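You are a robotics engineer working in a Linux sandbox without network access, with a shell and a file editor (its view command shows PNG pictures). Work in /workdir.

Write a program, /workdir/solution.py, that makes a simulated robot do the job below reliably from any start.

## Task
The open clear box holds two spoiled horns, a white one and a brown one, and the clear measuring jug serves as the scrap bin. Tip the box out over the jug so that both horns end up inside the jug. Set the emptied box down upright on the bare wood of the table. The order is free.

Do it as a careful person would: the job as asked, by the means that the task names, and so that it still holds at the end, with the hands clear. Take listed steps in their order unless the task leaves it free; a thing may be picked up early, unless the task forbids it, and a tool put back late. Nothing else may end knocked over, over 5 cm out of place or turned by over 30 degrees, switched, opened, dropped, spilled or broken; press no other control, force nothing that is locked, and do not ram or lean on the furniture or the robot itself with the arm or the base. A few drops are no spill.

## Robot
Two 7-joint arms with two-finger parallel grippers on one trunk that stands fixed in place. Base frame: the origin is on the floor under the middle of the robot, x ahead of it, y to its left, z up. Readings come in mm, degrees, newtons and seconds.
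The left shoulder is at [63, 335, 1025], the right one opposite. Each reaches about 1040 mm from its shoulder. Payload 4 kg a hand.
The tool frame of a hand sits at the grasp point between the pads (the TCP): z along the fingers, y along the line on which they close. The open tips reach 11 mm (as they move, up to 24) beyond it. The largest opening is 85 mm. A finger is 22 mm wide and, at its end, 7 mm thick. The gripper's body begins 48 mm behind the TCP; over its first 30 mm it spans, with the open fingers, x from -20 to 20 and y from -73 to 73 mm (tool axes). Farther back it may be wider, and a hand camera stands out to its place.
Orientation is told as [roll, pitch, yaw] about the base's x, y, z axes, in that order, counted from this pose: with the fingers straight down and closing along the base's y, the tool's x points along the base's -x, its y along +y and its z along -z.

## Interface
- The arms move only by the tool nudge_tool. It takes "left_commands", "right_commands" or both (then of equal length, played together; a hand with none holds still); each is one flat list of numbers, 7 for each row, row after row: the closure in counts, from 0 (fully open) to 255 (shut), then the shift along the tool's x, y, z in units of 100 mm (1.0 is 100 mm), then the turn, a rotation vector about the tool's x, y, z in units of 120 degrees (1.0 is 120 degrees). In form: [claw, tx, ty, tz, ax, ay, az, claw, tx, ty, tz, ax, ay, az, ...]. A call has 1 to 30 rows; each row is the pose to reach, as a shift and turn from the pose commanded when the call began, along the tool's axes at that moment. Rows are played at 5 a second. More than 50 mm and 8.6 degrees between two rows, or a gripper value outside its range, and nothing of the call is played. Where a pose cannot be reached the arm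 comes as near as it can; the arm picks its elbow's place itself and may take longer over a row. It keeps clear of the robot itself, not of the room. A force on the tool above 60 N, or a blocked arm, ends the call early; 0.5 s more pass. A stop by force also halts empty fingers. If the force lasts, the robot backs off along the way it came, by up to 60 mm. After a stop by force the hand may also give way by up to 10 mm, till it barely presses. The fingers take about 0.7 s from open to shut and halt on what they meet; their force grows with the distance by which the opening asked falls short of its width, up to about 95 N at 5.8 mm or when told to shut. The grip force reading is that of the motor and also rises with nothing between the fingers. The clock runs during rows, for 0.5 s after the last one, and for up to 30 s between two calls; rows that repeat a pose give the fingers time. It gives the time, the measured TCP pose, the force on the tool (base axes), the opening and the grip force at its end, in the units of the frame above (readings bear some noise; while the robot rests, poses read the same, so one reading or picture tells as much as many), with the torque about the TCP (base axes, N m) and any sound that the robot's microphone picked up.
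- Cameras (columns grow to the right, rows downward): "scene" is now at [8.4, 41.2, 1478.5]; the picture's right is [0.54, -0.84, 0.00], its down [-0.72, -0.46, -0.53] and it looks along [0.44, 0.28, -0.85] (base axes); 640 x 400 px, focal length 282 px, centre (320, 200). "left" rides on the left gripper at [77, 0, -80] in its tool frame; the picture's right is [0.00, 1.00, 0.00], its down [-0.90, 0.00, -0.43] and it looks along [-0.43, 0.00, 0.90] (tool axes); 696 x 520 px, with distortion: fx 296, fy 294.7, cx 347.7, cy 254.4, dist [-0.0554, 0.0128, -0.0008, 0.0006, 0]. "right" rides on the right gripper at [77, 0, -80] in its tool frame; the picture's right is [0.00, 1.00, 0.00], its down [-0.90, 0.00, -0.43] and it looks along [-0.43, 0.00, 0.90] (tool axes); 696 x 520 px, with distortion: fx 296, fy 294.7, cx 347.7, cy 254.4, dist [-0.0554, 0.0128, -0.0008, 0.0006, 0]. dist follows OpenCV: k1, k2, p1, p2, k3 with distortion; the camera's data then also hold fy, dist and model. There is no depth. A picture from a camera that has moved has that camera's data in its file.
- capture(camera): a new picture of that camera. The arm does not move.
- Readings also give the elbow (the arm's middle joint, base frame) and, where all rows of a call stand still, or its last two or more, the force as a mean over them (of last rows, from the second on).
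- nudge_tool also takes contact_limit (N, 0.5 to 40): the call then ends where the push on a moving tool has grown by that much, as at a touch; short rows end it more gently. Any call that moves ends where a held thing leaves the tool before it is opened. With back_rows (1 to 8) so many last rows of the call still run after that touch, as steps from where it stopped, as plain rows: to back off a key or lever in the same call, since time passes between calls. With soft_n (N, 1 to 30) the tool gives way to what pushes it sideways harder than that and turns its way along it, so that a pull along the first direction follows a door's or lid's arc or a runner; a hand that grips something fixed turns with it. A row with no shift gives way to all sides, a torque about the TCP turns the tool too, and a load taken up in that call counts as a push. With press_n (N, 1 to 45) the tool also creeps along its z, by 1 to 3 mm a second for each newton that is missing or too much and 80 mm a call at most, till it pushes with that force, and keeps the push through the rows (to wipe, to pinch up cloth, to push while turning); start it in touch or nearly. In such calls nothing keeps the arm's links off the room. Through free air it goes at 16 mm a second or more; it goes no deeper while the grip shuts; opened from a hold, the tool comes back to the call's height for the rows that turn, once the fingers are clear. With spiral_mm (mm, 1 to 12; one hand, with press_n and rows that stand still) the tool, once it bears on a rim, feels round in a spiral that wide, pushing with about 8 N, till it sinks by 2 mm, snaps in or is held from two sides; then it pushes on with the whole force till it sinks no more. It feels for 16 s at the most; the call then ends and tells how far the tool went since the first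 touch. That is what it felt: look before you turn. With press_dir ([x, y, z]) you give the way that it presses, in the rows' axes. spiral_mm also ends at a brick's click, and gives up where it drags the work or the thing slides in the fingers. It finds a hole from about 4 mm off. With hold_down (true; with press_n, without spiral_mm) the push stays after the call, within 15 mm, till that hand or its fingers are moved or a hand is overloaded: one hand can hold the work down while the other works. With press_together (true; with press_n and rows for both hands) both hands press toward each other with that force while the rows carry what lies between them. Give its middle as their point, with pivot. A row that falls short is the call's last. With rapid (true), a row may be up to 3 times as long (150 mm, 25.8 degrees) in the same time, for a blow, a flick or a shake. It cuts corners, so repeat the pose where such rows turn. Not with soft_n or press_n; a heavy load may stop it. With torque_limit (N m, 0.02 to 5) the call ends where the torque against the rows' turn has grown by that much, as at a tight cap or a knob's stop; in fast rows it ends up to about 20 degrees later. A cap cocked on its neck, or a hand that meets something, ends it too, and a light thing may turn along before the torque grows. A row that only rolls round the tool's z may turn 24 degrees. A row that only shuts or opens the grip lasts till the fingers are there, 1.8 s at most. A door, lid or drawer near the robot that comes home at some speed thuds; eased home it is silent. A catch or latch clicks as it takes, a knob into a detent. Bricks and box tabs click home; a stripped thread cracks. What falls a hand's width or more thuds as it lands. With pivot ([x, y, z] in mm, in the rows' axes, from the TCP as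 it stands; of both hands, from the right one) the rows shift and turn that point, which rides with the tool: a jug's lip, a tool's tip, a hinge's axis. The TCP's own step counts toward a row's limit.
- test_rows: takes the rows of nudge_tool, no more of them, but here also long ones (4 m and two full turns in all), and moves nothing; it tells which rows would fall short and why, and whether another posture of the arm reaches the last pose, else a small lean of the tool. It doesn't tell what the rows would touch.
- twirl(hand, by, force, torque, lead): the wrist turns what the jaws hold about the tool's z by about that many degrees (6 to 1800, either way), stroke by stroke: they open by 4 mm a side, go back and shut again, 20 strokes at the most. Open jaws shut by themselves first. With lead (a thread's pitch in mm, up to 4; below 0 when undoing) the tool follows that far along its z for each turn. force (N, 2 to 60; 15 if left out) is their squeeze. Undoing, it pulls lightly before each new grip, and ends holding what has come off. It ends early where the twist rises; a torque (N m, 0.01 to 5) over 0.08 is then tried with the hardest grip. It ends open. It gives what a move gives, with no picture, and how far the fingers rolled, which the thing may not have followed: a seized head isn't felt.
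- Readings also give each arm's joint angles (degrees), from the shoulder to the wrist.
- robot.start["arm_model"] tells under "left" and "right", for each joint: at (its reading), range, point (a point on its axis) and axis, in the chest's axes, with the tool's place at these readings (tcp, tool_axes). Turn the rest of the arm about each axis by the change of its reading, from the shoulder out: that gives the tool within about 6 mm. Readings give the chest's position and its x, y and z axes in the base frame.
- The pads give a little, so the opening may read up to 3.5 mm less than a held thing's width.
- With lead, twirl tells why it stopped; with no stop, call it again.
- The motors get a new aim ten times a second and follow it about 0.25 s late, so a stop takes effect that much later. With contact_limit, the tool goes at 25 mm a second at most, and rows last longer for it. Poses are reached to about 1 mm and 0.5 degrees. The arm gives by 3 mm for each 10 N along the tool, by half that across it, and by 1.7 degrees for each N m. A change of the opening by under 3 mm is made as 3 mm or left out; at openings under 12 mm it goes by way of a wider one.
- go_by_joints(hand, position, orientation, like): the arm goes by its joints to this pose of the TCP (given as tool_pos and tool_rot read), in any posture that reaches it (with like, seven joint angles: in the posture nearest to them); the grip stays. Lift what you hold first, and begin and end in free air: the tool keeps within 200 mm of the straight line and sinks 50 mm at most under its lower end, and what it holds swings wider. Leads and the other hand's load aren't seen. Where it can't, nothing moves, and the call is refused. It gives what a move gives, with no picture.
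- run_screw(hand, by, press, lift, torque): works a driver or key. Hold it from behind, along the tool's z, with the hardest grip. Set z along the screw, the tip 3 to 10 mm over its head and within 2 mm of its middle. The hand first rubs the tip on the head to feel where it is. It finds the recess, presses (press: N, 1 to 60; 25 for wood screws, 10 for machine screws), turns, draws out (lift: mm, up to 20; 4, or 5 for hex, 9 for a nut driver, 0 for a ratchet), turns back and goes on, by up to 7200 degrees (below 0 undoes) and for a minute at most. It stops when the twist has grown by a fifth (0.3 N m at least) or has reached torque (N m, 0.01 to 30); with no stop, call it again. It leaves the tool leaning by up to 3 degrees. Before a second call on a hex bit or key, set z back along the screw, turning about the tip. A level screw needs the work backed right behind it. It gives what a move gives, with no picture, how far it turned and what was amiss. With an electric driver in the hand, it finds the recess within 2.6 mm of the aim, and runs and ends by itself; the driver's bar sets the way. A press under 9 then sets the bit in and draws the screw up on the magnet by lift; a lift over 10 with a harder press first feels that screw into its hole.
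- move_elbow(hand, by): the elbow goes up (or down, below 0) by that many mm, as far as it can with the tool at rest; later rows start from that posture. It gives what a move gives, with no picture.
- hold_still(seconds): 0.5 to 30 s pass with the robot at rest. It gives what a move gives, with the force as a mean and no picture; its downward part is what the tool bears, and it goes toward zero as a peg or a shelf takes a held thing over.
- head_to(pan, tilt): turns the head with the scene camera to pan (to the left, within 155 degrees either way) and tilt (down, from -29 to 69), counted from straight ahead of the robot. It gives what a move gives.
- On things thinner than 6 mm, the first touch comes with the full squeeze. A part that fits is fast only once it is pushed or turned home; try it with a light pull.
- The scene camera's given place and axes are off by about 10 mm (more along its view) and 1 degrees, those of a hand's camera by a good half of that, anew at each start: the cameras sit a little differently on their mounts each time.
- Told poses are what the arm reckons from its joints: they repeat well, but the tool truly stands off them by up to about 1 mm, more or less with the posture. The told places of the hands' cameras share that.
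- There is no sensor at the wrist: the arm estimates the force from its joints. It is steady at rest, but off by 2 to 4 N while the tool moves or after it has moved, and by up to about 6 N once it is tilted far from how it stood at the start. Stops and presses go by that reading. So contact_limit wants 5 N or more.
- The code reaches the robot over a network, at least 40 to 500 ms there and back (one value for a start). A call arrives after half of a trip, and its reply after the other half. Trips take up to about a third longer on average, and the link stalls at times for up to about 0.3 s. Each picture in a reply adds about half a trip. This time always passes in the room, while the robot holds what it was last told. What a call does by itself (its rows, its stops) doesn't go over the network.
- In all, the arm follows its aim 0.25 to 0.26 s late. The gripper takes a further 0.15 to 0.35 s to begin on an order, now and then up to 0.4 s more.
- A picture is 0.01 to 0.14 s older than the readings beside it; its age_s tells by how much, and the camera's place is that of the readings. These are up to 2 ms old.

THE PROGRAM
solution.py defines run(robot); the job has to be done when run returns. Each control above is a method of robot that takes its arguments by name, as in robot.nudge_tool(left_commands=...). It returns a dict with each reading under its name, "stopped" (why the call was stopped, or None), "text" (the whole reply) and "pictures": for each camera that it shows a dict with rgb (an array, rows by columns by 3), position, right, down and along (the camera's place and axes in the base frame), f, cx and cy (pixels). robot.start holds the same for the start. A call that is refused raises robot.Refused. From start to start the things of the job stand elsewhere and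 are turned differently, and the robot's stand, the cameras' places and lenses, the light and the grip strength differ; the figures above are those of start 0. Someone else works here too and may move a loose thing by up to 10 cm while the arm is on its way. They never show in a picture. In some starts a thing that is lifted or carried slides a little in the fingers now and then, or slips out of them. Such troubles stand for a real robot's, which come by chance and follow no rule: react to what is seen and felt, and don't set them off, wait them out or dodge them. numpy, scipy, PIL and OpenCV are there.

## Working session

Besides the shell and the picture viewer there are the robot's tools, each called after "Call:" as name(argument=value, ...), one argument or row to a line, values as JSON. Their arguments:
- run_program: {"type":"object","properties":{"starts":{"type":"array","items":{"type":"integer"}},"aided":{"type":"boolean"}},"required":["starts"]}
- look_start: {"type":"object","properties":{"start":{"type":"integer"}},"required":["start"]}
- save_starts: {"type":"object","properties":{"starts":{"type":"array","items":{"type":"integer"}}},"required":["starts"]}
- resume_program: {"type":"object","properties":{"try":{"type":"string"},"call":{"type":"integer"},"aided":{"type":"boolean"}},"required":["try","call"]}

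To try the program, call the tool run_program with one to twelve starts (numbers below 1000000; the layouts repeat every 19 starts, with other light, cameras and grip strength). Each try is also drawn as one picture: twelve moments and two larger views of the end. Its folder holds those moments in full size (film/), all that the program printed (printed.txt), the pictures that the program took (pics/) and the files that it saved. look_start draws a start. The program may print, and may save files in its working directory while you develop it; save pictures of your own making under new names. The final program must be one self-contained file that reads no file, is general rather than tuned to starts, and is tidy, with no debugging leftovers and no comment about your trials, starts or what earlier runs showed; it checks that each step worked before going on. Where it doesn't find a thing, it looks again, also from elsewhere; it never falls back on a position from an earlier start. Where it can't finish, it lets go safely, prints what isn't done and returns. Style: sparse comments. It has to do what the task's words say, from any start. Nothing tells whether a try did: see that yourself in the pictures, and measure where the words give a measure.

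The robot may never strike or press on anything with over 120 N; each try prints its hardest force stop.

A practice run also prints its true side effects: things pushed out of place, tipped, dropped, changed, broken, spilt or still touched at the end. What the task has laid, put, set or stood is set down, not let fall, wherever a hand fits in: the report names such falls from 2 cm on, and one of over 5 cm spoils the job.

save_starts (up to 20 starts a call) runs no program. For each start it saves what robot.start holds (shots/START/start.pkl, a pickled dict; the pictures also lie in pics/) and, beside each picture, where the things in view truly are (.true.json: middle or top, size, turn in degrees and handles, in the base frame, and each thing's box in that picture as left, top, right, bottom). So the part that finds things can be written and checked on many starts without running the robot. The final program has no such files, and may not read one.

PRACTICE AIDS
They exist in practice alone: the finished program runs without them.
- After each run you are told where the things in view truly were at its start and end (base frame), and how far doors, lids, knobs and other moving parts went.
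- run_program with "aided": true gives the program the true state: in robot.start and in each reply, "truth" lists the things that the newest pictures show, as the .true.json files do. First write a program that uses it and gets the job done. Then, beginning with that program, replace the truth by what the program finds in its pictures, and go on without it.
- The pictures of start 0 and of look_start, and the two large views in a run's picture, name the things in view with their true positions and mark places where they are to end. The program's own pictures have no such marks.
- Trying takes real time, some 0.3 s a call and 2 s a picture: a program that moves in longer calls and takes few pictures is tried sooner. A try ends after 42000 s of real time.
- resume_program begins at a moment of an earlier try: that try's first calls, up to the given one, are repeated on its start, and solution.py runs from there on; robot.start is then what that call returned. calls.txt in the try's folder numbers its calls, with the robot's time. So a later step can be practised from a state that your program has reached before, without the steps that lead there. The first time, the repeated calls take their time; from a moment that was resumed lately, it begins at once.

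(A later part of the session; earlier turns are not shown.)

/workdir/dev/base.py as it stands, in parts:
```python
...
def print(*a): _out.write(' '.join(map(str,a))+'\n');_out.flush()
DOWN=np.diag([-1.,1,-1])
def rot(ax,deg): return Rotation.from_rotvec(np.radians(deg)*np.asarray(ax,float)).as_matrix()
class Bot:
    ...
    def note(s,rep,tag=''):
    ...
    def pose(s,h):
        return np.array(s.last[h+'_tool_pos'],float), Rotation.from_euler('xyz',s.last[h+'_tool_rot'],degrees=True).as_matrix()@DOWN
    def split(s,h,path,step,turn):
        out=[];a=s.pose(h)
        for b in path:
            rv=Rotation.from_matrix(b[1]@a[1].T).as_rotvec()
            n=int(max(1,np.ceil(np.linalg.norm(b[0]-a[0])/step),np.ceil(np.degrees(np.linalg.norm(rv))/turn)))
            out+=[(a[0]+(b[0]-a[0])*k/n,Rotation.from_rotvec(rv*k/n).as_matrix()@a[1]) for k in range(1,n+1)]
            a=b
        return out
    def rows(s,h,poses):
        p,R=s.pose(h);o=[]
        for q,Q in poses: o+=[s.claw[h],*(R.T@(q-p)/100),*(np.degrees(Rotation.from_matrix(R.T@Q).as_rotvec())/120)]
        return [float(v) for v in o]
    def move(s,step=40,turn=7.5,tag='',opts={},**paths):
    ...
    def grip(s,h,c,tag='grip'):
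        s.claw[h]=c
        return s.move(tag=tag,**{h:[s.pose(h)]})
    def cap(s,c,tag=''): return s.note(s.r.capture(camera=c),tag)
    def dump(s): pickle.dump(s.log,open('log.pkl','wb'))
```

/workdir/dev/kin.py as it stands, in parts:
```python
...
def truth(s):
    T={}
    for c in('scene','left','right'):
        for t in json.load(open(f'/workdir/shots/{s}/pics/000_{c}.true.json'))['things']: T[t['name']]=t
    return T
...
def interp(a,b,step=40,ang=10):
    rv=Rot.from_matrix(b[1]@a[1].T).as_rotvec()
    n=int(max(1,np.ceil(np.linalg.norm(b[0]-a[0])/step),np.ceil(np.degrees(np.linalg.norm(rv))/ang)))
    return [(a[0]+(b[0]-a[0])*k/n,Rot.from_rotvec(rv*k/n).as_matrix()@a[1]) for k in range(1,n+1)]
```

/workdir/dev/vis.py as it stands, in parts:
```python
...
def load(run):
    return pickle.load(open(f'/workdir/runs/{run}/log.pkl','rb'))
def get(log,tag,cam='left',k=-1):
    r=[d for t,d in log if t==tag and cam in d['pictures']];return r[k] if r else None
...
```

```bash
cd /workdir; cat dev/exp4.py; cat dev/exp6.py; cat dev/layouts.py; cat dev/t_cal.py
```

```text
V=lambda *a:np.array(a,float)
def grasp_in_box(side,lean,depth=25):
    R=rot(Y,-6.5)@rot(X,-lean*side)@rot(Z,90*side)@DOWN
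    return V(-75.5,1.5*side,-depth),R
def tool(box,g): return box[0]+box[1]@g[0],box[1]@g[1]
def pour_box(jc,az,th):
    R=rot(Z,az)@rot(Y,th)
    h=np.interp(th,[0,50,90],[25,22,9])+max(0,61*np.cos(np.radians(th))-7*np.sin(np.radians(th)))
    return jc-20*rot(Z,az)[:,0]+Z*h-R[:,0]*80,R
def look(x,y,z,lean,roll=0,yaw=180): return V(x,y,z),rot(X,-roll)@rot(Y,-lean)@rot(Z,yaw)@DOWN
def rpy(R): return [float(a) for a in Rotation.from_matrix(R@DOWN.T).as_euler('xyz',degrees=True)]
def run(robot):
    b=Bot(robot)
    try: job(b,robot)
    finally: b.dump()
def job(b,robot):
    def joints(h,pose,like):
        rep=b.note(robot.go_by_joints(hand=h,position=[float(a) for a in pose[0]],orientation=rpy(pose[1]),like=like));print('joints',h,rep['time'],rep[h+'_joint angles'],rep[h+'_tool_pos'])
    def test(path):
        rep=robot.test_rows(left_commands=b.rows('left',path));return rep
    def boxpose(end):
        box=b.truth['food box'];bc=np.array(box['centre']);bc[2]=box['foot_top_z'][1]
        return bc,rot(Z,box['yaw']%180+(0 if end>0 else 180))
    def jugpos():
        jug=b.truth['measuring jug'];ja=np.radians(jug['yaw']);jc=np.array(jug['centre'])-16.5*np.array([np.cos(ja),np.sin(ja),0]);jc[2]=jug['foot_top_z'][1];return jc
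    b.note(robot.head_to(pan=15,tilt=50),'head')
    joints('right',(V(330,-600,1200),rot(Z,-60)@DOWN),[-45,10,0,75,0,95,150])
    joints('left',look(540,120,1160,0,0,90),[25,30,0,50,0,100,65]);b.cap('left','v1')
    b.move(left=[look(560,380,1130,5,20)],tag='v2');b.cap('left','v2');b.cap('scene','v2')
    b.move(left=[look(560,130,1130,25,0)],tag='v3');b.cap('left','v3')
    b.move(left=[look(520,-110,1100,12,-5)],tag='v4');b.cap('left','v4')
    jc=jugpos()
    b.move(left=[look(max(jc[0]-75,450),jc[1]+10,jc[2]+150,0,10)],tag='j1');b.cap('left','j1')
    b.move(left=[look(max(jc[0]-75,450),jc[1]-150,jc[2]+120,5,0)],tag='j2');b.cap('left','j2')
    for end in(-1,1):
        g=grasp_in_box(end,25);box=boxpose(end);p,R=tool(box,g)
        for az in (range(30,140,15) if end>0 else range(195,300,15)):
            path=[(p-R[:,2]*120+Z*30,R),(p,R),(p+Z*25,R),tool(pour_box(jc,az,0),g)]+[tool(pour_box(jc,az,t),g) for t in range(10,131,10)]
            rep=test(path);print('#T',end,az,{k:v for k,v in rep.items()})
    g=grasp_in_box(1,25);box=boxpose(1);p,R=tool(box,g)
    b.move(left=[(p-R[:,2]*170+V(0,60,10),R)],tag='over');b.cap('left','over')
    b.claw['left']=185
    b.move(left=[(p-R[:,2]*85,R)],tag='pre');b.cap('left','pre')
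    b.move(left=[(p,R)],step=15,tag='in',opts=dict(contact_limit=10));b.cap('left','in')
    b.grip('left',255);b.held=True;b.cap('left','shut')
    b.move(left=[(p+Z*25,R)],step=15,tag='lift');b.cap('left','lift')
    for az in(75,60,90,45,105):
        rep=test([tool(pour_box(jc,az,t),g) for t in range(0,131,10)]);print('#U',az,rep['text'])
        if 'short' not in rep['text']: break
    pour=lambda t:tool(pour_box(jc,az,t),g)
    up=pour(0)[0]-rot(Z,az)[:,0]*110
    if up[1]<p[1]+20: up=np.r_[p[:2]+[0,20],up[2]]
    b.move(left=[(np.r_[up[:2],p[2]+25],R),(up,pour(0)[1])],step=30,tag='up');b.cap('left','up')
    b.move(left=[pour(0)],step=30,tag='carry');b.cap('left','carry')
    for a,c in((0,35),(35,50),(50,90),(90,110),(110,125)):
        rep=b.move(left=[pour(t) for t in np.arange(a+2.5,c+1,2.5)],tag=f'tip{c}')
        if c in(35,50,110): b.cap('scene',f'tip{c}')
        if c in(50,110): b.cap('left',f'tip{c}')
    b.move(left=[pour(t) for t in np.arange(120,-1,-5)],tag='back');b.cap('left','back')
    b.move(left=[(up,pour(0)[1]),(np.r_[up[:2],p[2]+25],R),(p+Z*15,R)],step=30,tag='return');b.cap('left','return')
    b.move(left=[(p-Z*3,R)],step=4,tag='down',opts=dict(contact_limit=10))
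    b.grip('left',185)
    b.held=False
    b.move(left=[(p-R[:,2]*85,R)],tag='out');b.cap('left','out')
    b.claw['left']=0
    b.move(left=[(p-R[:,2]*170+V(0,60,10),R)],tag='out2');b.cap('left','out2')
    b.move(left=[look(max(jc[0]-75,450),jc[1]+10,jc[2]+150,0,10)],tag='j3');b.cap('left','j3')
V=lambda *a:np.array(a,float)
def rpy(R): return [float(a) for a in Rotation.from_matrix(R@DOWN.T).as_euler('xyz',degrees=True)]
def run(robot):
    b=Bot(robot)
    def joints(h,pose,like): b.note(robot.go_by_joints(hand=h,position=[float(a) for a in pose[0]],orientation=rpy(pose[1]),like=like))
    joints('right',(V(330,-600,1200),rot(Z,-60)@DOWN),[-45,10,0,75,0,95,150])
    joints('left',(V(540,0,1100),rot(Z,90)@DOWN),[45,30,10,60,0,90,50]);b.cap('left')
    reach(b,robot)
    home=np.array(b.truth['food box']['centre']);hy=b.truth['food box']['yaw']
    def state():
        t=b.truth['food box'];return np.array(t['centre']),t['yaw'],t['tilt']
    for lean,off,depth,x in SWEEP:
        box=b.truth['food box'];bc=np.array(box['centre']);bc[2]=box['foot_top_z'][1];B=rot(Z,box['yaw']%180);c0,y0,_=state()
        R=B@rot(X,-6.5)@rot(Y,-lean)@DOWN;p=bc+B@V(off,x,-depth)
        def rel(dz=0):
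            c,y,t=state();d=B.T@(c-c0)-[0,0,dz];return f"[{d[0]:.0f} {d[1]:.0f} {d[2]:.0f} y{(y-y0+90)%180-90:.0f} t{t} w{b.last['left_grip_width']}]"
        b.claw['left']=185
        b.move(left=[(p-R[:,2]*70,R)],tag='pre')
        b.move(left=[(p,R)],step=15,tag='in',opts=dict(contact_limit=12));o=rel()+str(b.last['stopped'])[:4]
        b.grip('left',255);o+=rel()
        b.move(left=[(p+Z*35,R)],step=15,tag='lift');o+=rel(35)
        b.move(left=[(p+Z*90,R),(p+[-40,30,90],R),(p+[30,0,90],R),(p+Z*35,R)]*3,step=35,tag='w');o+=rel(35);b.move(left=[(p+Z*90,R),(p+[-40,30,90],R),(p+[30,0,90],R),(p+Z*35,R)]*5,step=35,tag='w');o+=rel(35)
        d=(home-c0)*[1,1,0];Q=rot(Z,(hy-y0+90)%180-90);p=bc+d+Q@(p-bc);R=Q@R
        b.move(left=[(p+Z*10,R)],tag='down')
        b.move(left=[(p,R)],step=5,tag='down',opts=dict(contact_limit=12))
        b.grip('left',185)
        b.move(left=[(p-R[:,2]*70,R)],tag='out')
        print('#',lean,off,depth,x,o,state()[2])
SWEEP=[(0,-38,25,39),(0,-44,25,39),(0,0,25,39),(0,-20,25,39),(15,-38,25,39),(-15,-38,25,39),(0,-38,21,39),(0,-38,29,39)]

def reach(b,robot):
    if b.truth['food box']['centre'][1]>-30: return
    def tool(box,g): return box[0]+box[1]@g[0],box[1]@g[1]
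    def pour_box(jc,az,th):
        R=rot(Z,az)@rot(Y,th)
        h=np.interp(th,[0,50,90],[25,22,9])+max(0,61*np.cos(np.radians(th))-7*np.sin(np.radians(th)))
        return jc-20*rot(Z,az)[:,0]+Z*h-R[:,0]*80,R
    E=lambda side,lean:(V(-75,0,-25),rot(Y,-6.5)@rot(X,-lean)@rot(Z,90*side)@DOWN)
    opts={'far':(0,E(1,10),75,range(60,151,15)),'nearturn':(180,E(1,0),75,range(60,151,15)),'near':(180,E(-1,-10),255,range(195,286,15)),'side':(0,(V(-38,39,-25),rot(X,-6.5)@DOWN),75,range(60,151,15))}
    for s,bx,by,bz,yaw,jx,jy,jz in LAY:
        o=f'#R {s:.0f} ({bx:.0f},{by:.0f}) ({jx:.0f},{jy:.0f})'
        for name,(turn,g,az0,azs) in opts.items():
            p,R=tool((V(bx,by,bz),rot(Z,yaw+turn)),g);o+=' '+name+':'
            path=[(p-R[:,2]*85,R),(p,R),(p+Z*25,R)]
            if name=='nearturn': path+=[tool((V(bx,by+40,bz+170),rot(Z,yaw+turn+a)),g) for a in(0,60,120)]
            if 'every' not in robot.test_rows(left_commands=b.rows('left',path))['text']: o+='X';continue
            for az in azs:
                rep=robot.test_rows(left_commands=b.rows('left',path+[tool(pour_box(V(jx,jy,jz),az0+(az-az0)*t/120,t),g) for t in range(0,121,10)]))
                t=rep['text'];o+='+' if 'every' in t else t[t.index('joint')+6] if 'joint' in t else '?'
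        print(o)
LAY=[(0.0, 589.0, -52.0, 820.0, 92.0, 531.0, 143.0, 905.0), (1.0, 575.0, -135.0, 816.0, 91.0, 548.0, 204.0, 901.0), (2.0, 586.0, -139.0, 822.0, 89.0, 580.0, 231.0, 906.0), (3.0, 600.0, -58.0, 829.0, 95.0, 532.0, 205.0, 913.0), (4.0, 538.0, -35.0, 825.0, 95.0, 439.0, 159.0, 910.0), (5.0, 573.0, -22.0, 814.0, 96.0, 592.0, 265.0, 899.0), (6.0, 524.0, -136.0, 822.0, 84.0, 496.0, 177.0, 907.0), (7.0, 607.0, -29.0, 813.0, 95.0, 509.0, 216.0, 897.0), (8.0, 557.0, -179.0, 823.0, 86.0, 620.0, 136.0, 908.0), (9.0, 560.0, -41.0, 827.0, 96.0, 479.0, 315.0, 911.0), (10.0, 574.0, -32.0, 813.0, 93.0, 489.0, 389.0, 897.0), (11.0, 637.0, -95.0, 814.0, 94.0, 601.0, 144.0, 898.0), (12.0, 563.0, -94.0, 826.0, 93.0, 475.0, 299.0, 911.0), (13.0, 563.0, -19.0, 814.0, 95.0, 476.0, 252.0, 898.0), (14.0, 618.0, -46.0, 827.0, 97.0, 568.0, 277.0, 912.0), (15.0, 578.0, -158.0, 828.0, 84.0, 551.0, 46.0, 913.0), (16.0, 581.0, -92.0, 825.0, 87.0, 620.0, 293.0, 909.0), (17.0, 555.0, -149.0, 821.0, 86.0, 572.0, 139.0, 905.0), (18.0, 600.0, -9.0, 812.0, 95.0, 517.0, 413.0, 896.0)]
import sys; sys.path.insert(0,'/workdir/dev')
from vis import *
out={}
for s in range(1,12):
    log=load(f'004_start{s}')
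    z0=log[0][1]['all']['craft table']['top'][2];line=f'{s}'
    for tags in(('v1','v2','v3','v4'),('v1','v2','v3','v4','j2','over')):
        views=[View(get(log,t)['pictures']['left']) for t in tags]
        t=time.time();m,P,e,n=calibrate(views);zz=floor_of(P[:,2])
        pairs=plane_matches(views,zz);m,P,e=adjust(views,pairs,m,(.5,.3))
        z1=floor_of(P[abs(e)<.6,2])
        line+=f' | {m.round(1)} n={len(e)} med={np.median(abs(e)):.2f} dz={zz-z0:.1f} {z1-z0:.1f} t={time.time()-t:.1f}'
    out[s]=m;print(line)
pickle.dump(out,open('/workdir/dev/mounts.pkl','wb'))
```

View /workdir/start0/pics/000_scene.png

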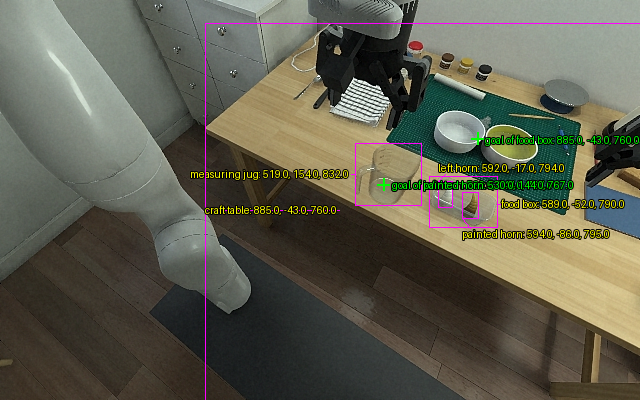

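```bash
cd /workdir; cat dev/mont.py; ls runs/006_start18/pics runs/004_start3/pics; python3 - <<'E'
import sys; sys.path.insert(0,'dev')
from vis import *
log=load('006_start18')
print([ (t,list(d['pictures'])) for t,d in log])
for k,v in log[-1][1]['all'].items(): print(k,{a:b for a,b in v.items() if a not in('name',)})
E
```

```text
import sys
from PIL import Image,ImageDraw
out=sys.argv[1];cols=int(sys.argv[2]);sc=float(sys.argv[3]);fs=sys.argv[4:]
w,h=int(696*sc),int(520*sc)
M=Image.new('RGB',(w*cols,h*((len(fs)+cols-1)//cols)))
for i,f in enumerate(fs):
    m=Image.open(f).convert('RGB');m=m.resize((int(m.width*sc),int(m.height*sc)),Image.LANCZOS)
    ImageDraw.Draw(m).text((3,3),'/'.join(f.split('/')[-3::2]),fill=(255,255,0));M.paste(m,((i%cols)*w,(i//cols)*h))
M.save(out)
runs/004_start3/pics:
000_left.json
000_left.png
000_right.json
000_right.png
000_scene.json
000_scene.png
004_left.json
004_left.png
005_right.json
005_right.png
007_left.json
007_left.png
010_left.json
010_left.png
012_left.json
012_left.png
014_left.json
014_left.png
017_left.json
017_left.png
019_left.json
019_left.png
022_left.json
022_left.png
024_left.json
024_left.png
027_left.json
027_left.png
029_left.json
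029_left.png
031_left.json
031_left.png
034_left.json
034_left.png
036_right.json
036_right.png
039_right.json
039_right.png
040_scene.json
040_scene.png
041_left.json
041_left.png
047_right.json
047_right.png
048_scene.json
048_scene.png
053_left.json
053_left.png
056_left.json
056_left.png
059_left.json
059_left.png
062_left.json
062_left.png
064_left.json
064_left.png
066_left.json
066_left.png

runs/006_start18/pics:
000_left.json
000_left.png
000_right.json
000_right.png
000_scene.json
000_scene.png
006_left.json
006_left.png
008_left.json
008_left.png
009_scene.json
009_scene.png
011_left.json
011_left.png
014_left.json
014_left.png
016_left.json
016_left.png
019_left.json
019_left.png
036_left.json
036_left.png
039_left.json
039_left.png
041_left.json
041_left.png
044_left.json
044_left.png
046_left.json
046_left.png
050_left.json
050_left.png
052_left.json
052_left.png
055_scene.json
055_scene.png
057_scene.json
057_scene.png
058_left.json
058_left.png
062_scene.json
062_scene.png
063_left.json
063_left.png
068_left.json
068_left.png
071_left.json
071_left.png
075_left.json
075_left.png
078_left.json
078_left.png
080_left.json
080_left.png
[('start', ['scene', 'right', 'left']), ('v1', ['left']), ('v2', ['left']), ('v2', ['scene']), ('v3', ['left']), ('v4', ['left']), ('j1', ['left']), ('j2', ['left']), ('over', ['left']), ('pre', ['left']), ('in', ['left']), ('shut', ['left']), ('lift', ['left']), ('up', ['left']), ('carry', ['left']), ('tip35', ['scene']), ('tip50', ['scene']), ('tip50', ['left']), ('tip110', ['scene']), ('tip110', ['left']), ('back', ['left']), ('return', ['left']), ('out', ['left']), ('out2', ['left']), ('j3', ['left'])]
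left horn {'centre': [528.0, 430.0, 768.0], 'size': [37.0, 44.0, 62.0], 'yaw': 41.0, 'tilt': 106, 'foot_top_z': [732.0, 803.0]}
measuring jug {'centre': [528.0, 430.0, 824.0], 'size': [173.0, 120.0, 145.0], 'yaw': 44.0, 'tilt': 0, 'foot_top_z': [751.0, 896.0], 'handles': [[587.0, 486.0, 831.0]]}
painted horn {'centre': [502.0, 411.0, 766.0], 'size': [39.0, 42.0, 64.0], 'yaw': -74.0, 'tilt': 106, 'foot_top_z': [739.0, 794.0]}
food box {'centre': [594.0, -12.0, 782.0], 'size': [162.0, 90.0, 61.0], 'yaw': -82.0, 'tilt': 0, 'foot_top_z': [752.0, 812.0]}
craft table {'top': [895.0, 16.0, 752.0], 'size': [1660.0, 832.0], 'yaw': -85.0}
green bowl {'centre': [888.0, -55.0, 785.0], 'size': [152.0, 152.0, 61.0], 'yaw': -85.0, 'tilt': 0, 'foot_top_z': [754.0, 815.0]}
white bowl {'centre': [860.0, 107.0, 785.0], 'size': [151.0, 151.0, 61.0], 'yaw': -85.0, 'tilt': 0, 'foot_top_z': [754.0, 815.0]}
ceramic tile {'centre': [867.0, -378.0, 755.0], 'size': [143.0, 143.0, 8.0], 'yaw': -80.0, 'tilt': 0, 'foot_top_z': [751.0, 759.0]}
cutting mat {'centre': [959.0, 26.0, 753.0], 'size': [595.0, 417.0, 3.0], 'yaw': -85.0, 'tilt': 0, 'foot_top_z': [751.0, 754.0]}
plastic lump {'centre': [983.0, 47.0, 759.0], 'corners': [[1032.0, 46.0, 757.0], [952.0, 69.0, 758.0], [946.0, 26.0, 759.0], [1031.0, 37.0, 758.0]], 'top_z': 768.0}
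checked tea towel {'centre': [837.0, 446.0, 763.0], 'corners': [[953.0, 373.0, 763.0], [933.0, 550.0, 767.0], [716.0, 520.0, 754.0], [745.0, 342.0, 764.0]], 'top_z': 786.0, 'own_corners': [[716.0, 520.0, 754.0], [714.0, 510.0, 761.0], [709.0, 503.0, 766.0], [726.0, 523.0, 769.0]], 'lies_open': 0.26}
```

```bash
cd /workdir; P=runs/006_start18/pics; python3 dev/mont.py /tmp/m.png 3 0.62 $P/006_left.png $P/008_left.png $P/011_left.png $P/014_left.png $P/016_left.png $P/019_left.png $P/036_left.png $P/055_scene.png $P/080_left.png
```

```text
(no output)
```

View /tmp/m.png

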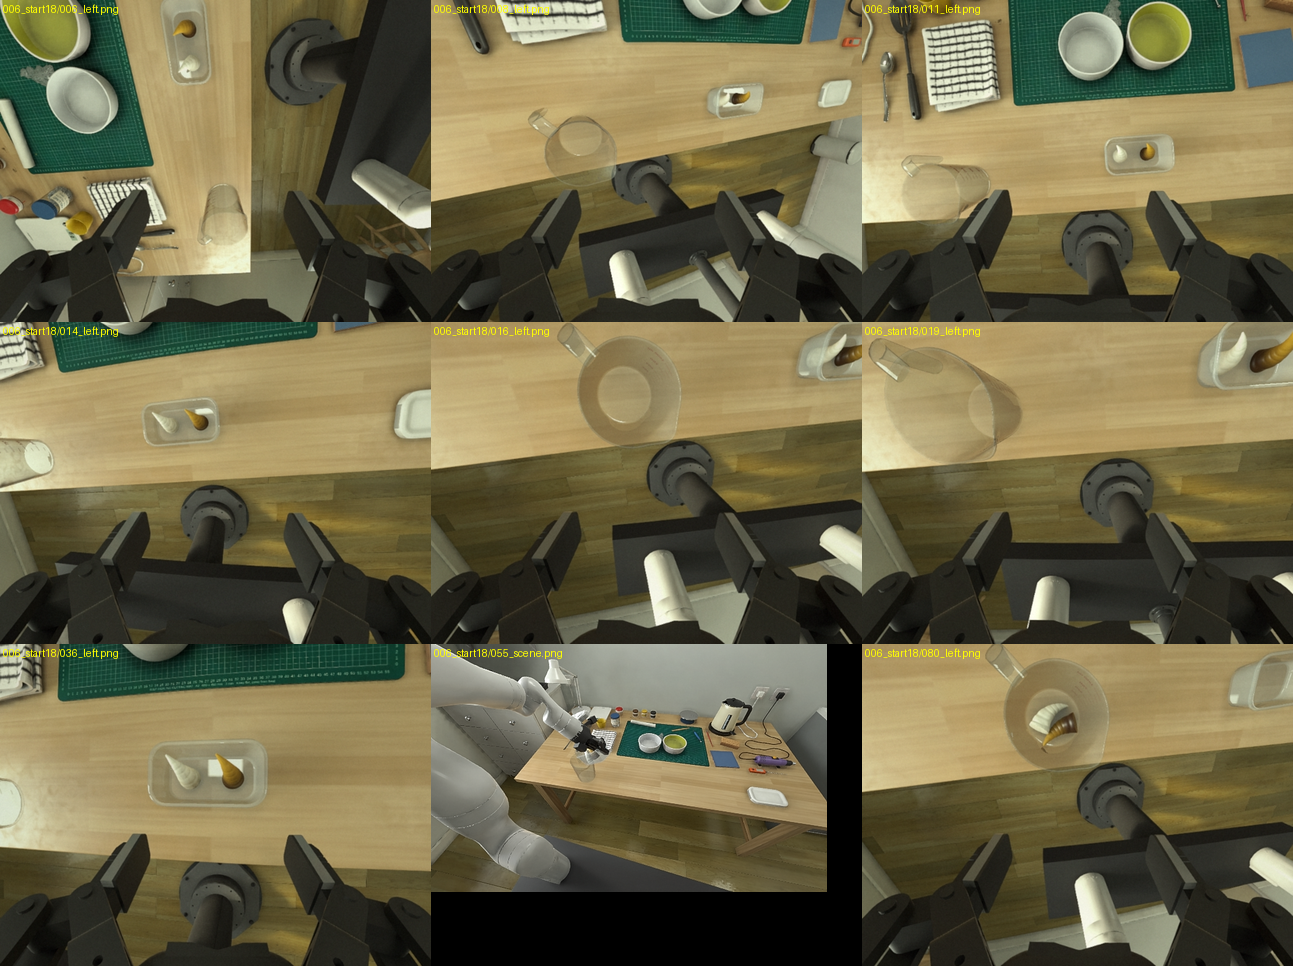

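```bash
cd /workdir; cat > dev/exp7.py <<'E'
V=lambda *a:np.array(a,float)
def tool(box,g): return box[0]+box[1]@g[0],box[1]@g[1]
def pour_box(jc,az,th):
    R=rot(Z,az)@rot(Y,th)
    h=np.interp(th,[0,50,90],[28,24,10])+max(0,61*np.cos(np.radians(th))-7*np.sin(np.radians(th)))
    return jc-20*rot(Z,az)[:,0]+Z*h-R[:,0]*80,R
def look(x,y,z,lean,roll=0,yaw=180): return V(x,y,z),rot(X,-roll)@rot(Y,-lean)@rot(Z,yaw)@DOWN
def rpy(R): return [float(a) for a in Rotation.from_matrix(R@DOWN.T).as_euler('xyz',degrees=True)]
def run(robot):
    b=Bot(robot)
    try: job(b,robot)
    finally: b.dump()
def job(b,robot):
    def joints(h,pose,like):
        rep=b.note(robot.go_by_joints(hand=h,position=[float(a) for a in pose[0]],orientation=rpy(pose[1]),like=like));print('joints',h,rep['time'],rep[h+'_joint angles'],rep[h+'_tool_pos'])
    def test(path): return robot.test_rows(left_commands=b.rows('left',path))
    def boxpose():
        box=b.truth['food box'];bc=np.array(box['centre']);bc[2]=box['foot_top_z'][1]
        return bc,rot(Z,box['yaw']%180)
    def jugpos():
        jug=b.truth['measuring jug'];ja=np.radians(jug['yaw']);jc=np.array(jug['centre'])-16.5*np.array([np.cos(ja),np.sin(ja),0]);jc[2]=jug['foot_top_z'][1];return jc
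    b.note(robot.head_to(pan=15,tilt=50),'head')
    joints('right',(V(330,-600,1200),rot(Z,-60)@DOWN),[-45,10,0,75,0,95,150])
    joints('left',look(540,120,1160,0,0,90),[25,30,0,50,0,100,65]);b.cap('left','v1')
    b.move(left=[look(560,380,1130,15,15)],tag='v2');b.cap('left','v2');b.cap('scene','v2')
    b.move(left=[look(560,130,1130,25,0)],tag='v3');b.cap('left','v3')
    b.move(left=[look(520,-110,1100,12,-5)],tag='v4');b.cap('left','v4')
    jc=jugpos()
    b.move(left=[look(max(jc[0]-75,450),jc[1]-130,jc[2]+130,12,-8)],tag='j2');b.cap('left','j2')
    b.move(left=[look(max(jc[0]-60,450),jc[1]+10,jc[2]+150,12,10)],tag='j1');b.cap('left','j1')
    g=(V(-30,39,-25),rot(X,-6.5)@rot(Y,-15)@DOWN)
    box=boxpose()
    b.move(left=[(box[0]+box[1]@V(40,0,190),box[1]@rot(Y,10)@DOWN)],tag='over');b.cap('left','over');b.cap('scene','over')
    for k in range(3):
        box=boxpose();p,R=tool(box,g)
        b.claw['left']=185
        b.move(left=[(p-R[:,2]*80,R)],tag='pre');b.cap('left','pre')
        if np.linalg.norm(boxpose()[0]-box[0])<4: break
    b.move(left=[(p,R)],step=15,tag='in',opts=dict(contact_limit=12))
    b.grip('left',255);b.held=True;b.cap('left','shut');b.cap('scene','shut')
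    b.move(left=[(p+Z*30,R)],step=15,tag='lift');b.cap('left','lift')
    if b.last['left_grip_width']<2: print('!LOST');b.cap('scene','lost');return
    jc=jugpos()
    for az in(90,75,105,60):
        rep=test([tool(pour_box(jc,az,t),g) for t in range(0,131,10)]);print('#U',az,rep['text'])
        if 'short' not in rep['text']: break
    pour=lambda t:tool(pour_box(jc,az,t),g)
    up=pour(0)[0]-rot(Z,az)[:,0]*110
    if up[1]<p[1]+20: up=np.r_[p[:2]+[0,0],up[2]]
    b.move(left=[(np.r_[up[:2],p[2]+30],R),(up,pour(0)[1])],step=30,tag='up');b.cap('left','up');b.cap('scene','up')
    if b.last['left_grip_width']<2: print('!LOST');return
    jc=jugpos()
    b.move(left=[(pour(0)[0]+rot(Z,az)@V(90,-110,15),pour(0)[1])],step=30,tag='chk');b.cap('left','chk')
    b.move(left=[pour(0)],step=30,tag='carry');b.cap('left','carry');b.cap('scene','carry')
    if b.last['left_grip_width']<2: print('!LOST');return
    jc=jugpos()
    for a,c in((0,45),(45,90),(90,110),(110,130)):
        rep=b.move(left=[pour(t) for t in np.arange(a+2.5,c+1,2.5)],tag=f'tip{c}')
        if c in(45,130): b.cap('scene',f'tip{c}');b.cap('left',f'tip{c}')
    b.move(left=[pour(t) for t in np.arange(125,-1,-5)],tag='back');b.cap('left','back')
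    b.move(left=[(up,pour(0)[1]),(np.r_[up[:2],p[2]+30],R),(p+Z*15,R)],step=30,tag='return');b.cap('left','return')
    b.move(left=[(p-Z*3,R)],step=4,tag='down',opts=dict(contact_limit=10))
    b.grip('left',185)
    b.held=False
    b.move(left=[(p-R[:,2]*80,R)],tag='out');b.cap('left','out')
    b.claw['left']=0
    b.move(left=[(box[0]+box[1]@V(40,0,190),box[1]@rot(Y,10)@DOWN)],tag='out2');b.cap('left','out2')
    b.move(left=[look(max(jc[0]-60,450),jc[1]+10,jc[2]+150,12,10)],tag='j3');b.cap('left','j3')
E
cat dev/base.py dev/exp7.py > solution.py
```

```text
(no output)
```

Call:
run_program(
  starts=[100,101,102,103],
  aided=true,
)

```text
start 100: the program ran to its end; ended at 100 s after 56 calls; force stops 0; side effects: none; picture: runs/009_start100/film.png
truly, at the start (base frame, mm): left horn middle [573.0, 14.0, 789.0], turned -84.0 degrees; measuring jug middle [595.0, 250.0, 826.0], turned -76.0 degrees; painted horn middle [580.0, -55.0, 790.0], turned -84.0 degrees; food box middle [573.0, -22.0, 784.0], turned -84.0 degrees; craft table top [868.0, 8.0, 754.0], turned -84.0 degrees
truly, at the end (base frame, mm): left horn middle [599.0, 253.0, 770.0], turned 125.0 degrees; measuring jug middle [595.0, 250.0, 826.0], turned -74.0 degrees; painted horn middle [575.0, 280.0, 790.0], turned -161.0 degrees; food box middle [572.0, -22.0, 784.0], turned -84.0 degrees; craft table top [868.0, 8.0, 754.0], turned -84.0 degrees; checked tea towel middle [802.0, 437.0, 765.0], its own corners [[679.0, 509.0, 757.0], [678.0, 499.0, 763.0], [673.0, 492.0, 768.0], [690.0, 513.0, 772.0]], 26% lying open; white bowl middle [826.0, 94.0, 787.0], turned -84.0 degrees

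start 101: the program ran to its end; ended at 93 s after 56 calls; force stops 0; side effects: none; picture: runs/009_start101/film.png
truly, at the start (base frame, mm): left horn middle [531.0, -101.0, 797.0], turned -96.0 degrees; measuring jug middle [508.0, 188.0, 834.0], turned 41.0 degrees; painted horn middle [524.0, -169.0, 798.0], turned -96.0 degrees; food box middle [524.0, -136.0, 792.0], turned -96.0 degrees; craft table top [819.0, -165.0, 762.0], turned -96.0 degrees
truly, at the end (base frame, mm): left horn middle [484.0, 165.0, 777.0], turned -44.0 degrees; measuring jug middle [508.0, 188.0, 834.0], turned 40.0 degrees; painted horn middle [522.0, 178.0, 779.0], turned 26.0 degrees; food box middle [484.0, -188.0, 792.0], turned -96.0 degrees; craft table top [819.0, -165.0, 762.0], turned -96.0 degrees

start 102: the program ran to its end; ended at 73 s after 56 calls; force stops 0; side effects: none; picture: runs/009_start102/film.png
truly, at the start (base frame, mm): left horn middle [607.0, 7.0, 787.0], turned -85.0 degrees; measuring jug middle [511.0, 232.0, 825.0], turned 84.0 degrees; painted horn middle [613.0, -62.0, 788.0], turned -85.0 degrees; food box middle [607.0, -29.0, 782.0], turned -85.0 degrees; craft table top [901.0, -4.0, 752.0], turned -85.0 degrees
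truly, at the end (base frame, mm): left horn middle [505.0, 228.0, 767.0], turned -31.0 degrees; measuring jug middle [511.0, 234.0, 825.0], turned 84.0 degrees; painted horn middle [516.0, 195.0, 767.0], turned -51.0 degrees; food box middle [595.0, 63.0, 782.0], turned -85.0 degrees; craft table top [901.0, -4.0, 752.0], turned -85.0 degrees

start 103: the program ran to its end; ended at 88 s after 58 calls; force stops 0; side effects: none; picture: runs/009_start103/film.png
truly, at the start (base frame, mm): left horn middle [563.0, -144.0, 798.0], turned -94.0 degrees; measuring jug middle [611.0, 150.0, 835.0], turned 122.0 degrees; painted horn middle [558.0, -213.0, 799.0], turned -94.0 degrees; food box middle [557.0, -179.0, 793.0], turned -94.0 degrees; craft table top [852.0, -199.0, 763.0], turned -94.0 degrees
truly, at the end (base frame, mm): left horn middle [638.0, 167.0, 778.0], turned 50.0 degrees; measuring jug middle [613.0, 177.0, 835.0], turned 146.0 degrees; painted horn middle [595.0, 169.0, 778.0], turned -163.0 degrees; food box middle [570.0, -165.0, 793.0], turned -92.0 degrees; craft table top [852.0, -199.0, 763.0], turned -94.0 degrees; checked tea towel middle [858.0, 235.0, 774.0], its own corners [[750.0, 326.0, 766.0], [747.0, 317.0, 772.0], [741.0, 311.0, 777.0], [761.0, 328.0, 781.0]], 26% lying open
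```

```bash
cd /workdir; for s in 100 101 102 103; do echo == $s; grep -E '^!|#U' runs/009_start$s/out.txt | cut -c1-210; done; grep -E '^(tip|back|in |lift)' runs/009_start103/out.txt | cut -c1-200
```

```text
== 100
!INHAND shut 43.4 [-28. -37.  16.] -84.0 0 5.3
#U 90 every row is in reach
== 101
!INHAND shut 39.2 [-27. -37.  17.] -96.0 0 5.3
#U 90 every row is in reach
!HEARD tip110 ['heard: thud'] thud
!MOVED out 85.2 food box [524.0, -135.0, 792.0] -96.0 -> [489.0, -181.0, 792.0] -96.0 L [470.6, -181.5, 871.8] R [330.0, -600.0, 1200.4]
!MOVED out2 88.4 food box [489.0, -181.0, 792.0] -96.0 -> [484.0, -188.0, 792.0] -96.0 L [529.1, -97.3, 1010.1] R [329.9, -600.0, 1200.5]
== 102
!INHAND shut 32.5 [-28. -37.  17.] -85.0 0 5.2
#U 90 every row is in reach
!HEARD tip110 ['heard: thud, thud'] thud, thud
!MOVED out2 69.5 food box [606.0, -29.0, 782.0] -85.0 -> [595.0, 63.0, 782.0] -85.0 L [603.4, 11.9, 1003.8] R [330.1, -600.0, 1199.9]
== 103
!SHORT pre left [19. 33. 51.]
!SHORT in left [ 1.  5. 29.]
!MOVED grip 34.0 left horn [563.0, -144.0, 798.0] -94.0 -> [568.0, -144.0, 798.0] -93.0 L [517.1, -200.7, 827.0] R [329.9, -599.9, 1200.0]
!INHAND shut 34.0 [-16. -38.  43.] -94.0 0 7.2
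!SHORT lift left [ 0.  5. -1.]
#U 90 every row is in reach
!SHORT up left [ -1.   1. -36.]
!MOVED chk 41.5 measuring jug [611.0, 150.0, 835.0] 122.0 -> [612.0, 171.0, 835.0] 146.0 L [690.7, 95.2, 987.5] R [329.9, -599.9, 1200.0]
!MOVED tip110 55.5 measuring jug [612.0, 171.0, 835.0] 146.0 -> [613.0, 177.0, 835.0] 146.0 L [587.4, 155.5, 1030.5] R [329.9, -599.8, 1200.0]
!HEARD tip110 ['heard: thud'] thud
!SHORT return left [ 65. 123. 158.]
!STOPPED down stopped in row 11 (left hand): the force on the tool changed by as much as was asked; the commanded pose now lies on the row's line, as far along as the tool got
!SHORT down left [10. 18. 33.]
!SHORT out left [ 18.  37. -44.]
in left t 32.8 err [ 0.6  5.3 28.7] 2.3 q [55.2, 81.0, 19.7, 1.6, -6.4, 103.0, 41.1] el [301.9, -8.1, 1087.9] F [2.0, -0.7, -0.4] M [0.08, 0.23, 0.1] w 22.7 0.0 [] []
lift left t 35.3 err [ 0.3  5.1 -1. ] 2.4 q [55.3, 80.6, 19.5, 2.6, -6.2, 102.4, 41.1] el [301.2, -8.2, 1091.1] F [2.8, 0.5, -0.8] M [-0.06, 0.34, -0.03] w 7.2 41.9 [] []
tip45 left t 48.5 err [ 0.5 -0.1 -0.3] 0.5 q [19.6, 29.8, 7.9, 77.3, -34.8, 63.4, 86.8] el [260.0, 264.9, 1389.0] F [1.7, -1.1, -5.8] M [-0.2, 0.2, -0.13] w 7.2 41.7 [] []
tip90 left t 53.2 err [-0.5  0.3 -0.8] 0.3 q [-14.5, 42.9, -7.5, 94.1, -74.3, 77.4, 134.9] el [334.9, 407.1, 1333.9] F [0.3, -2.8, -4.5] M [-0.39, 0.1, 0.09] w 7.2 42.1 [] []
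tip110 left t 55.5 err [ 0.7 -0.4  0.6] 0.4 q [-22.2, 55.4, -11.7, 92.5, -79.4, 91.1, 144.2] el [378.1, 466.0, 1265.0] F [1.3, -1.1, -2.5] M [-0.35, 0.11, -0.01] w 7.2 41.8 [] []
tip130 left t 57.8 err [-0.3 -0.5 -0.4] 0.2 q [-28.6, 71.4, -20.7, 88.5, -79.7, 100.4, 149.4] el [407.0, 526.2, 1160.9] F [-0.8, -4.3, -4.1] M [-0.64, 0.2, 0.13] w 7.2 42.0 [] []
back left t 65.0 err [-1.  -0.9 -0.6] 0.4 q [45.4, 47.8, 20.9, 50.7, 0.5, 85.7, 58.2] el [284.1, 110.9, 1305.8] F [2.2, 0.3, -0.7] M [0.07, 0.34, -0.06] w 7.2 41.9 [] []
```

View /workdir/runs/009_start102/film.png

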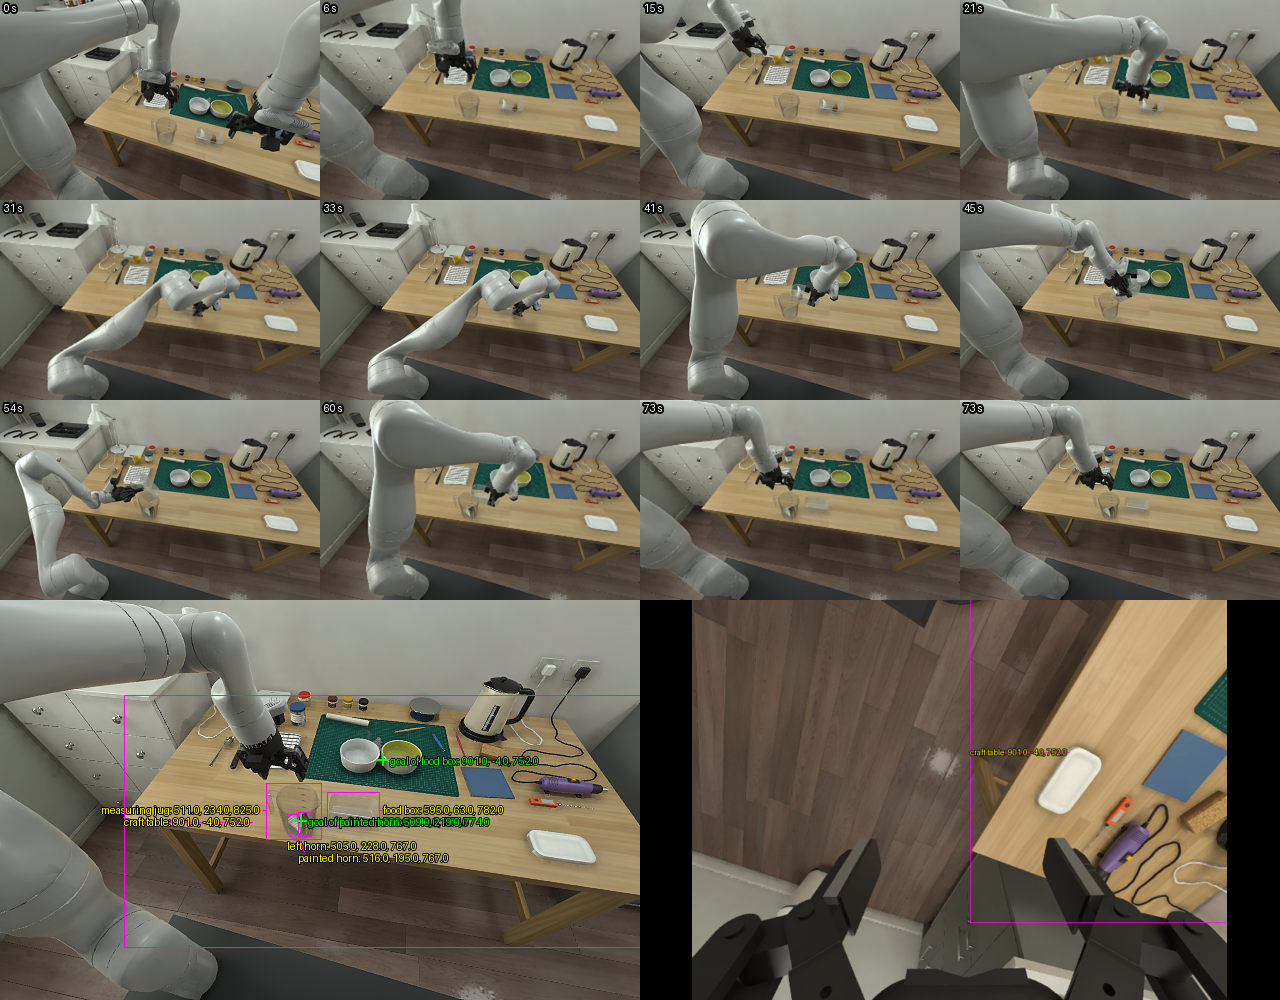

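```bash
cd /workdir; cat > dev/show.py <<'E'
import sys; sys.path.insert(0,'/workdir/dev')
from vis import *
from PIL import Image,ImageDraw
cols=int(sys.argv[1]);sc=float(sys.argv[2]);items=sys.argv[3:]
w,h=int(696*sc),int(520*sc)
M=Image.new('RGB',(w*cols,h*((len(items)+cols-1)//cols)));logs={}
for i,it in enumerate(items):
    run,tag,*cam=it.split(':');cam=cam[0] if cam else 'left'
    if run not in logs: logs[run]=load(run)
    m=Image.fromarray(get(logs[run],tag,cam)['pictures'][cam]['rgb']);m=m.resize((int(m.width*sc),int(m.height*sc)),Image.LANCZOS)
    ImageDraw.Draw(m).text((3,3),it,fill=(255,255,0));M.paste(m,((i%cols)*w,(i//cols)*h))
M.save('/tmp/m.png')
E
R=009_start102; python3 dev/show.py 3 0.62 $R:over $R:pre $R:lift $R:up $R:chk $R:carry $R:tip45 $R:tip45:scene $R:tip130:scene
```

```text
(no output)
```

View /tmp/m.png

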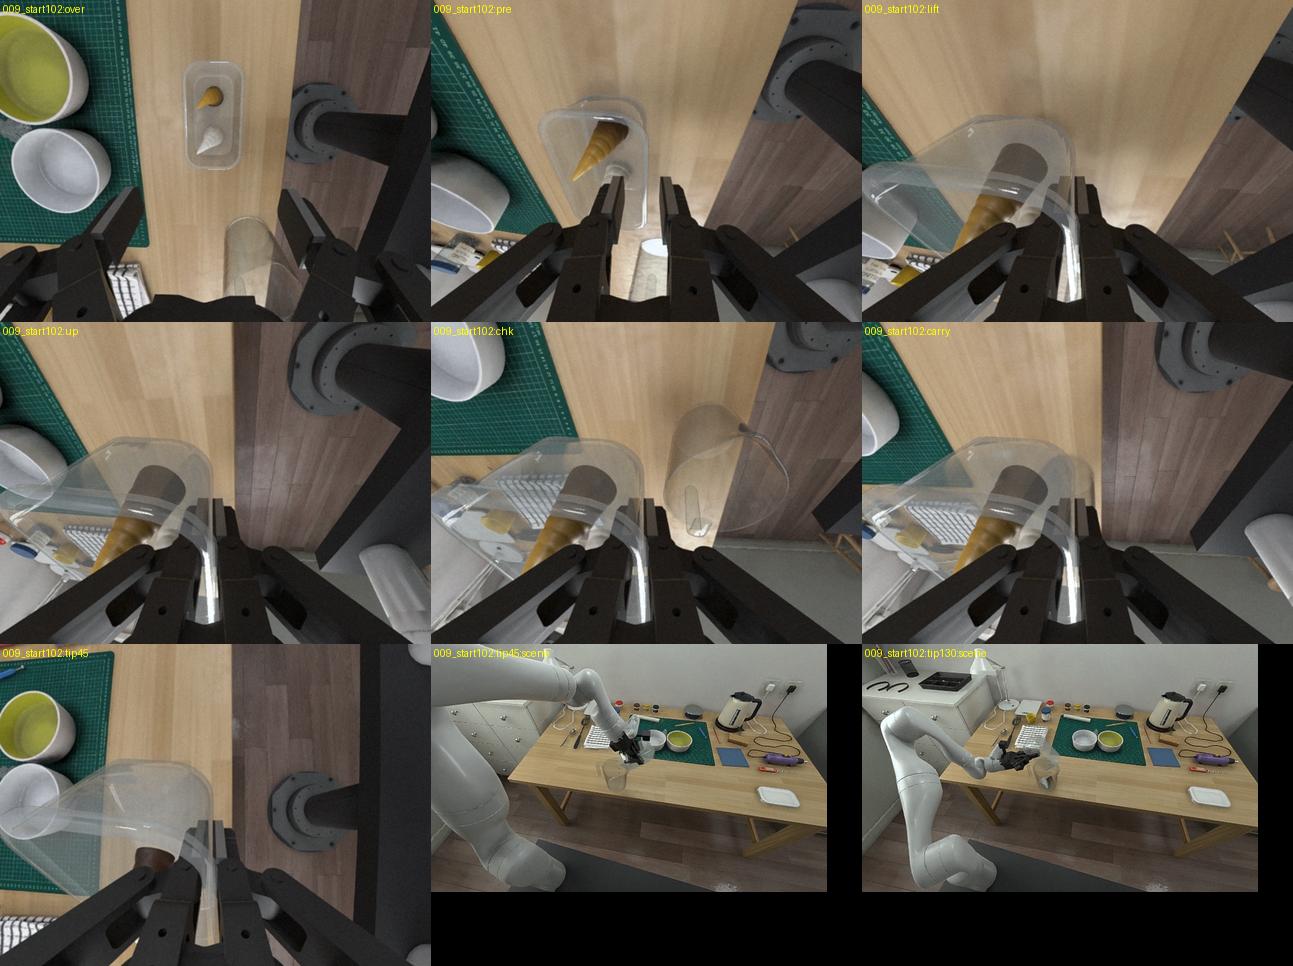

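```bash
cd /workdir; python3 - <<'E'
s=open('dev/exp7.py').read()
s=s.replace("""        box=boxpose();p,R=tool(box,g)
""","""        box=boxpose()
        for lean,x in((15,-30),(8,-30),(0,-30),(0,-15),(0,0),(-10,0)):
            g=(V(x,39,-25),rot(X,-6.5)@rot(Y,-lean)@DOWN);p,R=tool(box,g)
            if 'every' in test([(p-R[:,2]*80+V(8,-12,0),R),(p,R)])['text']: break
        print('#G',lean,x)
""")
s=s.replace("(110,130)):","(110,min(130,120+lean))):").replace("if c in(45,130)","if c==45 or a==110").replace("np.arange(125,-1,-5)","np.arange(115,-1,-5)")
s=s.replace("""    b.move(left=[(pour(0)[0]+rot(Z,az)@V(90,-110,15),pour(0)[1])],step=30,tag='chk');b.cap('left','chk')
""","")
s=s.replace("b.cap('left','up');b.cap('scene','up')","b.cap('left','up')").replace(";b.cap('scene','carry')","").replace(";b.cap('scene','shut')","")
s=s.replace("for a,c in((0,45),","for a,c in((0,20),(20,45),").replace("if c==45 or a==110: b.cap('scene',f'tip{c}');b.cap('left',f'tip{c}')","if c in(20,45) or a==110: b.cap('scene',f'tip{min(c,110)}')")
open('dev/exp7.py','w').write(s)
E
cat dev/base.py dev/exp7.py > solution.py
```

```text
(no output)
```

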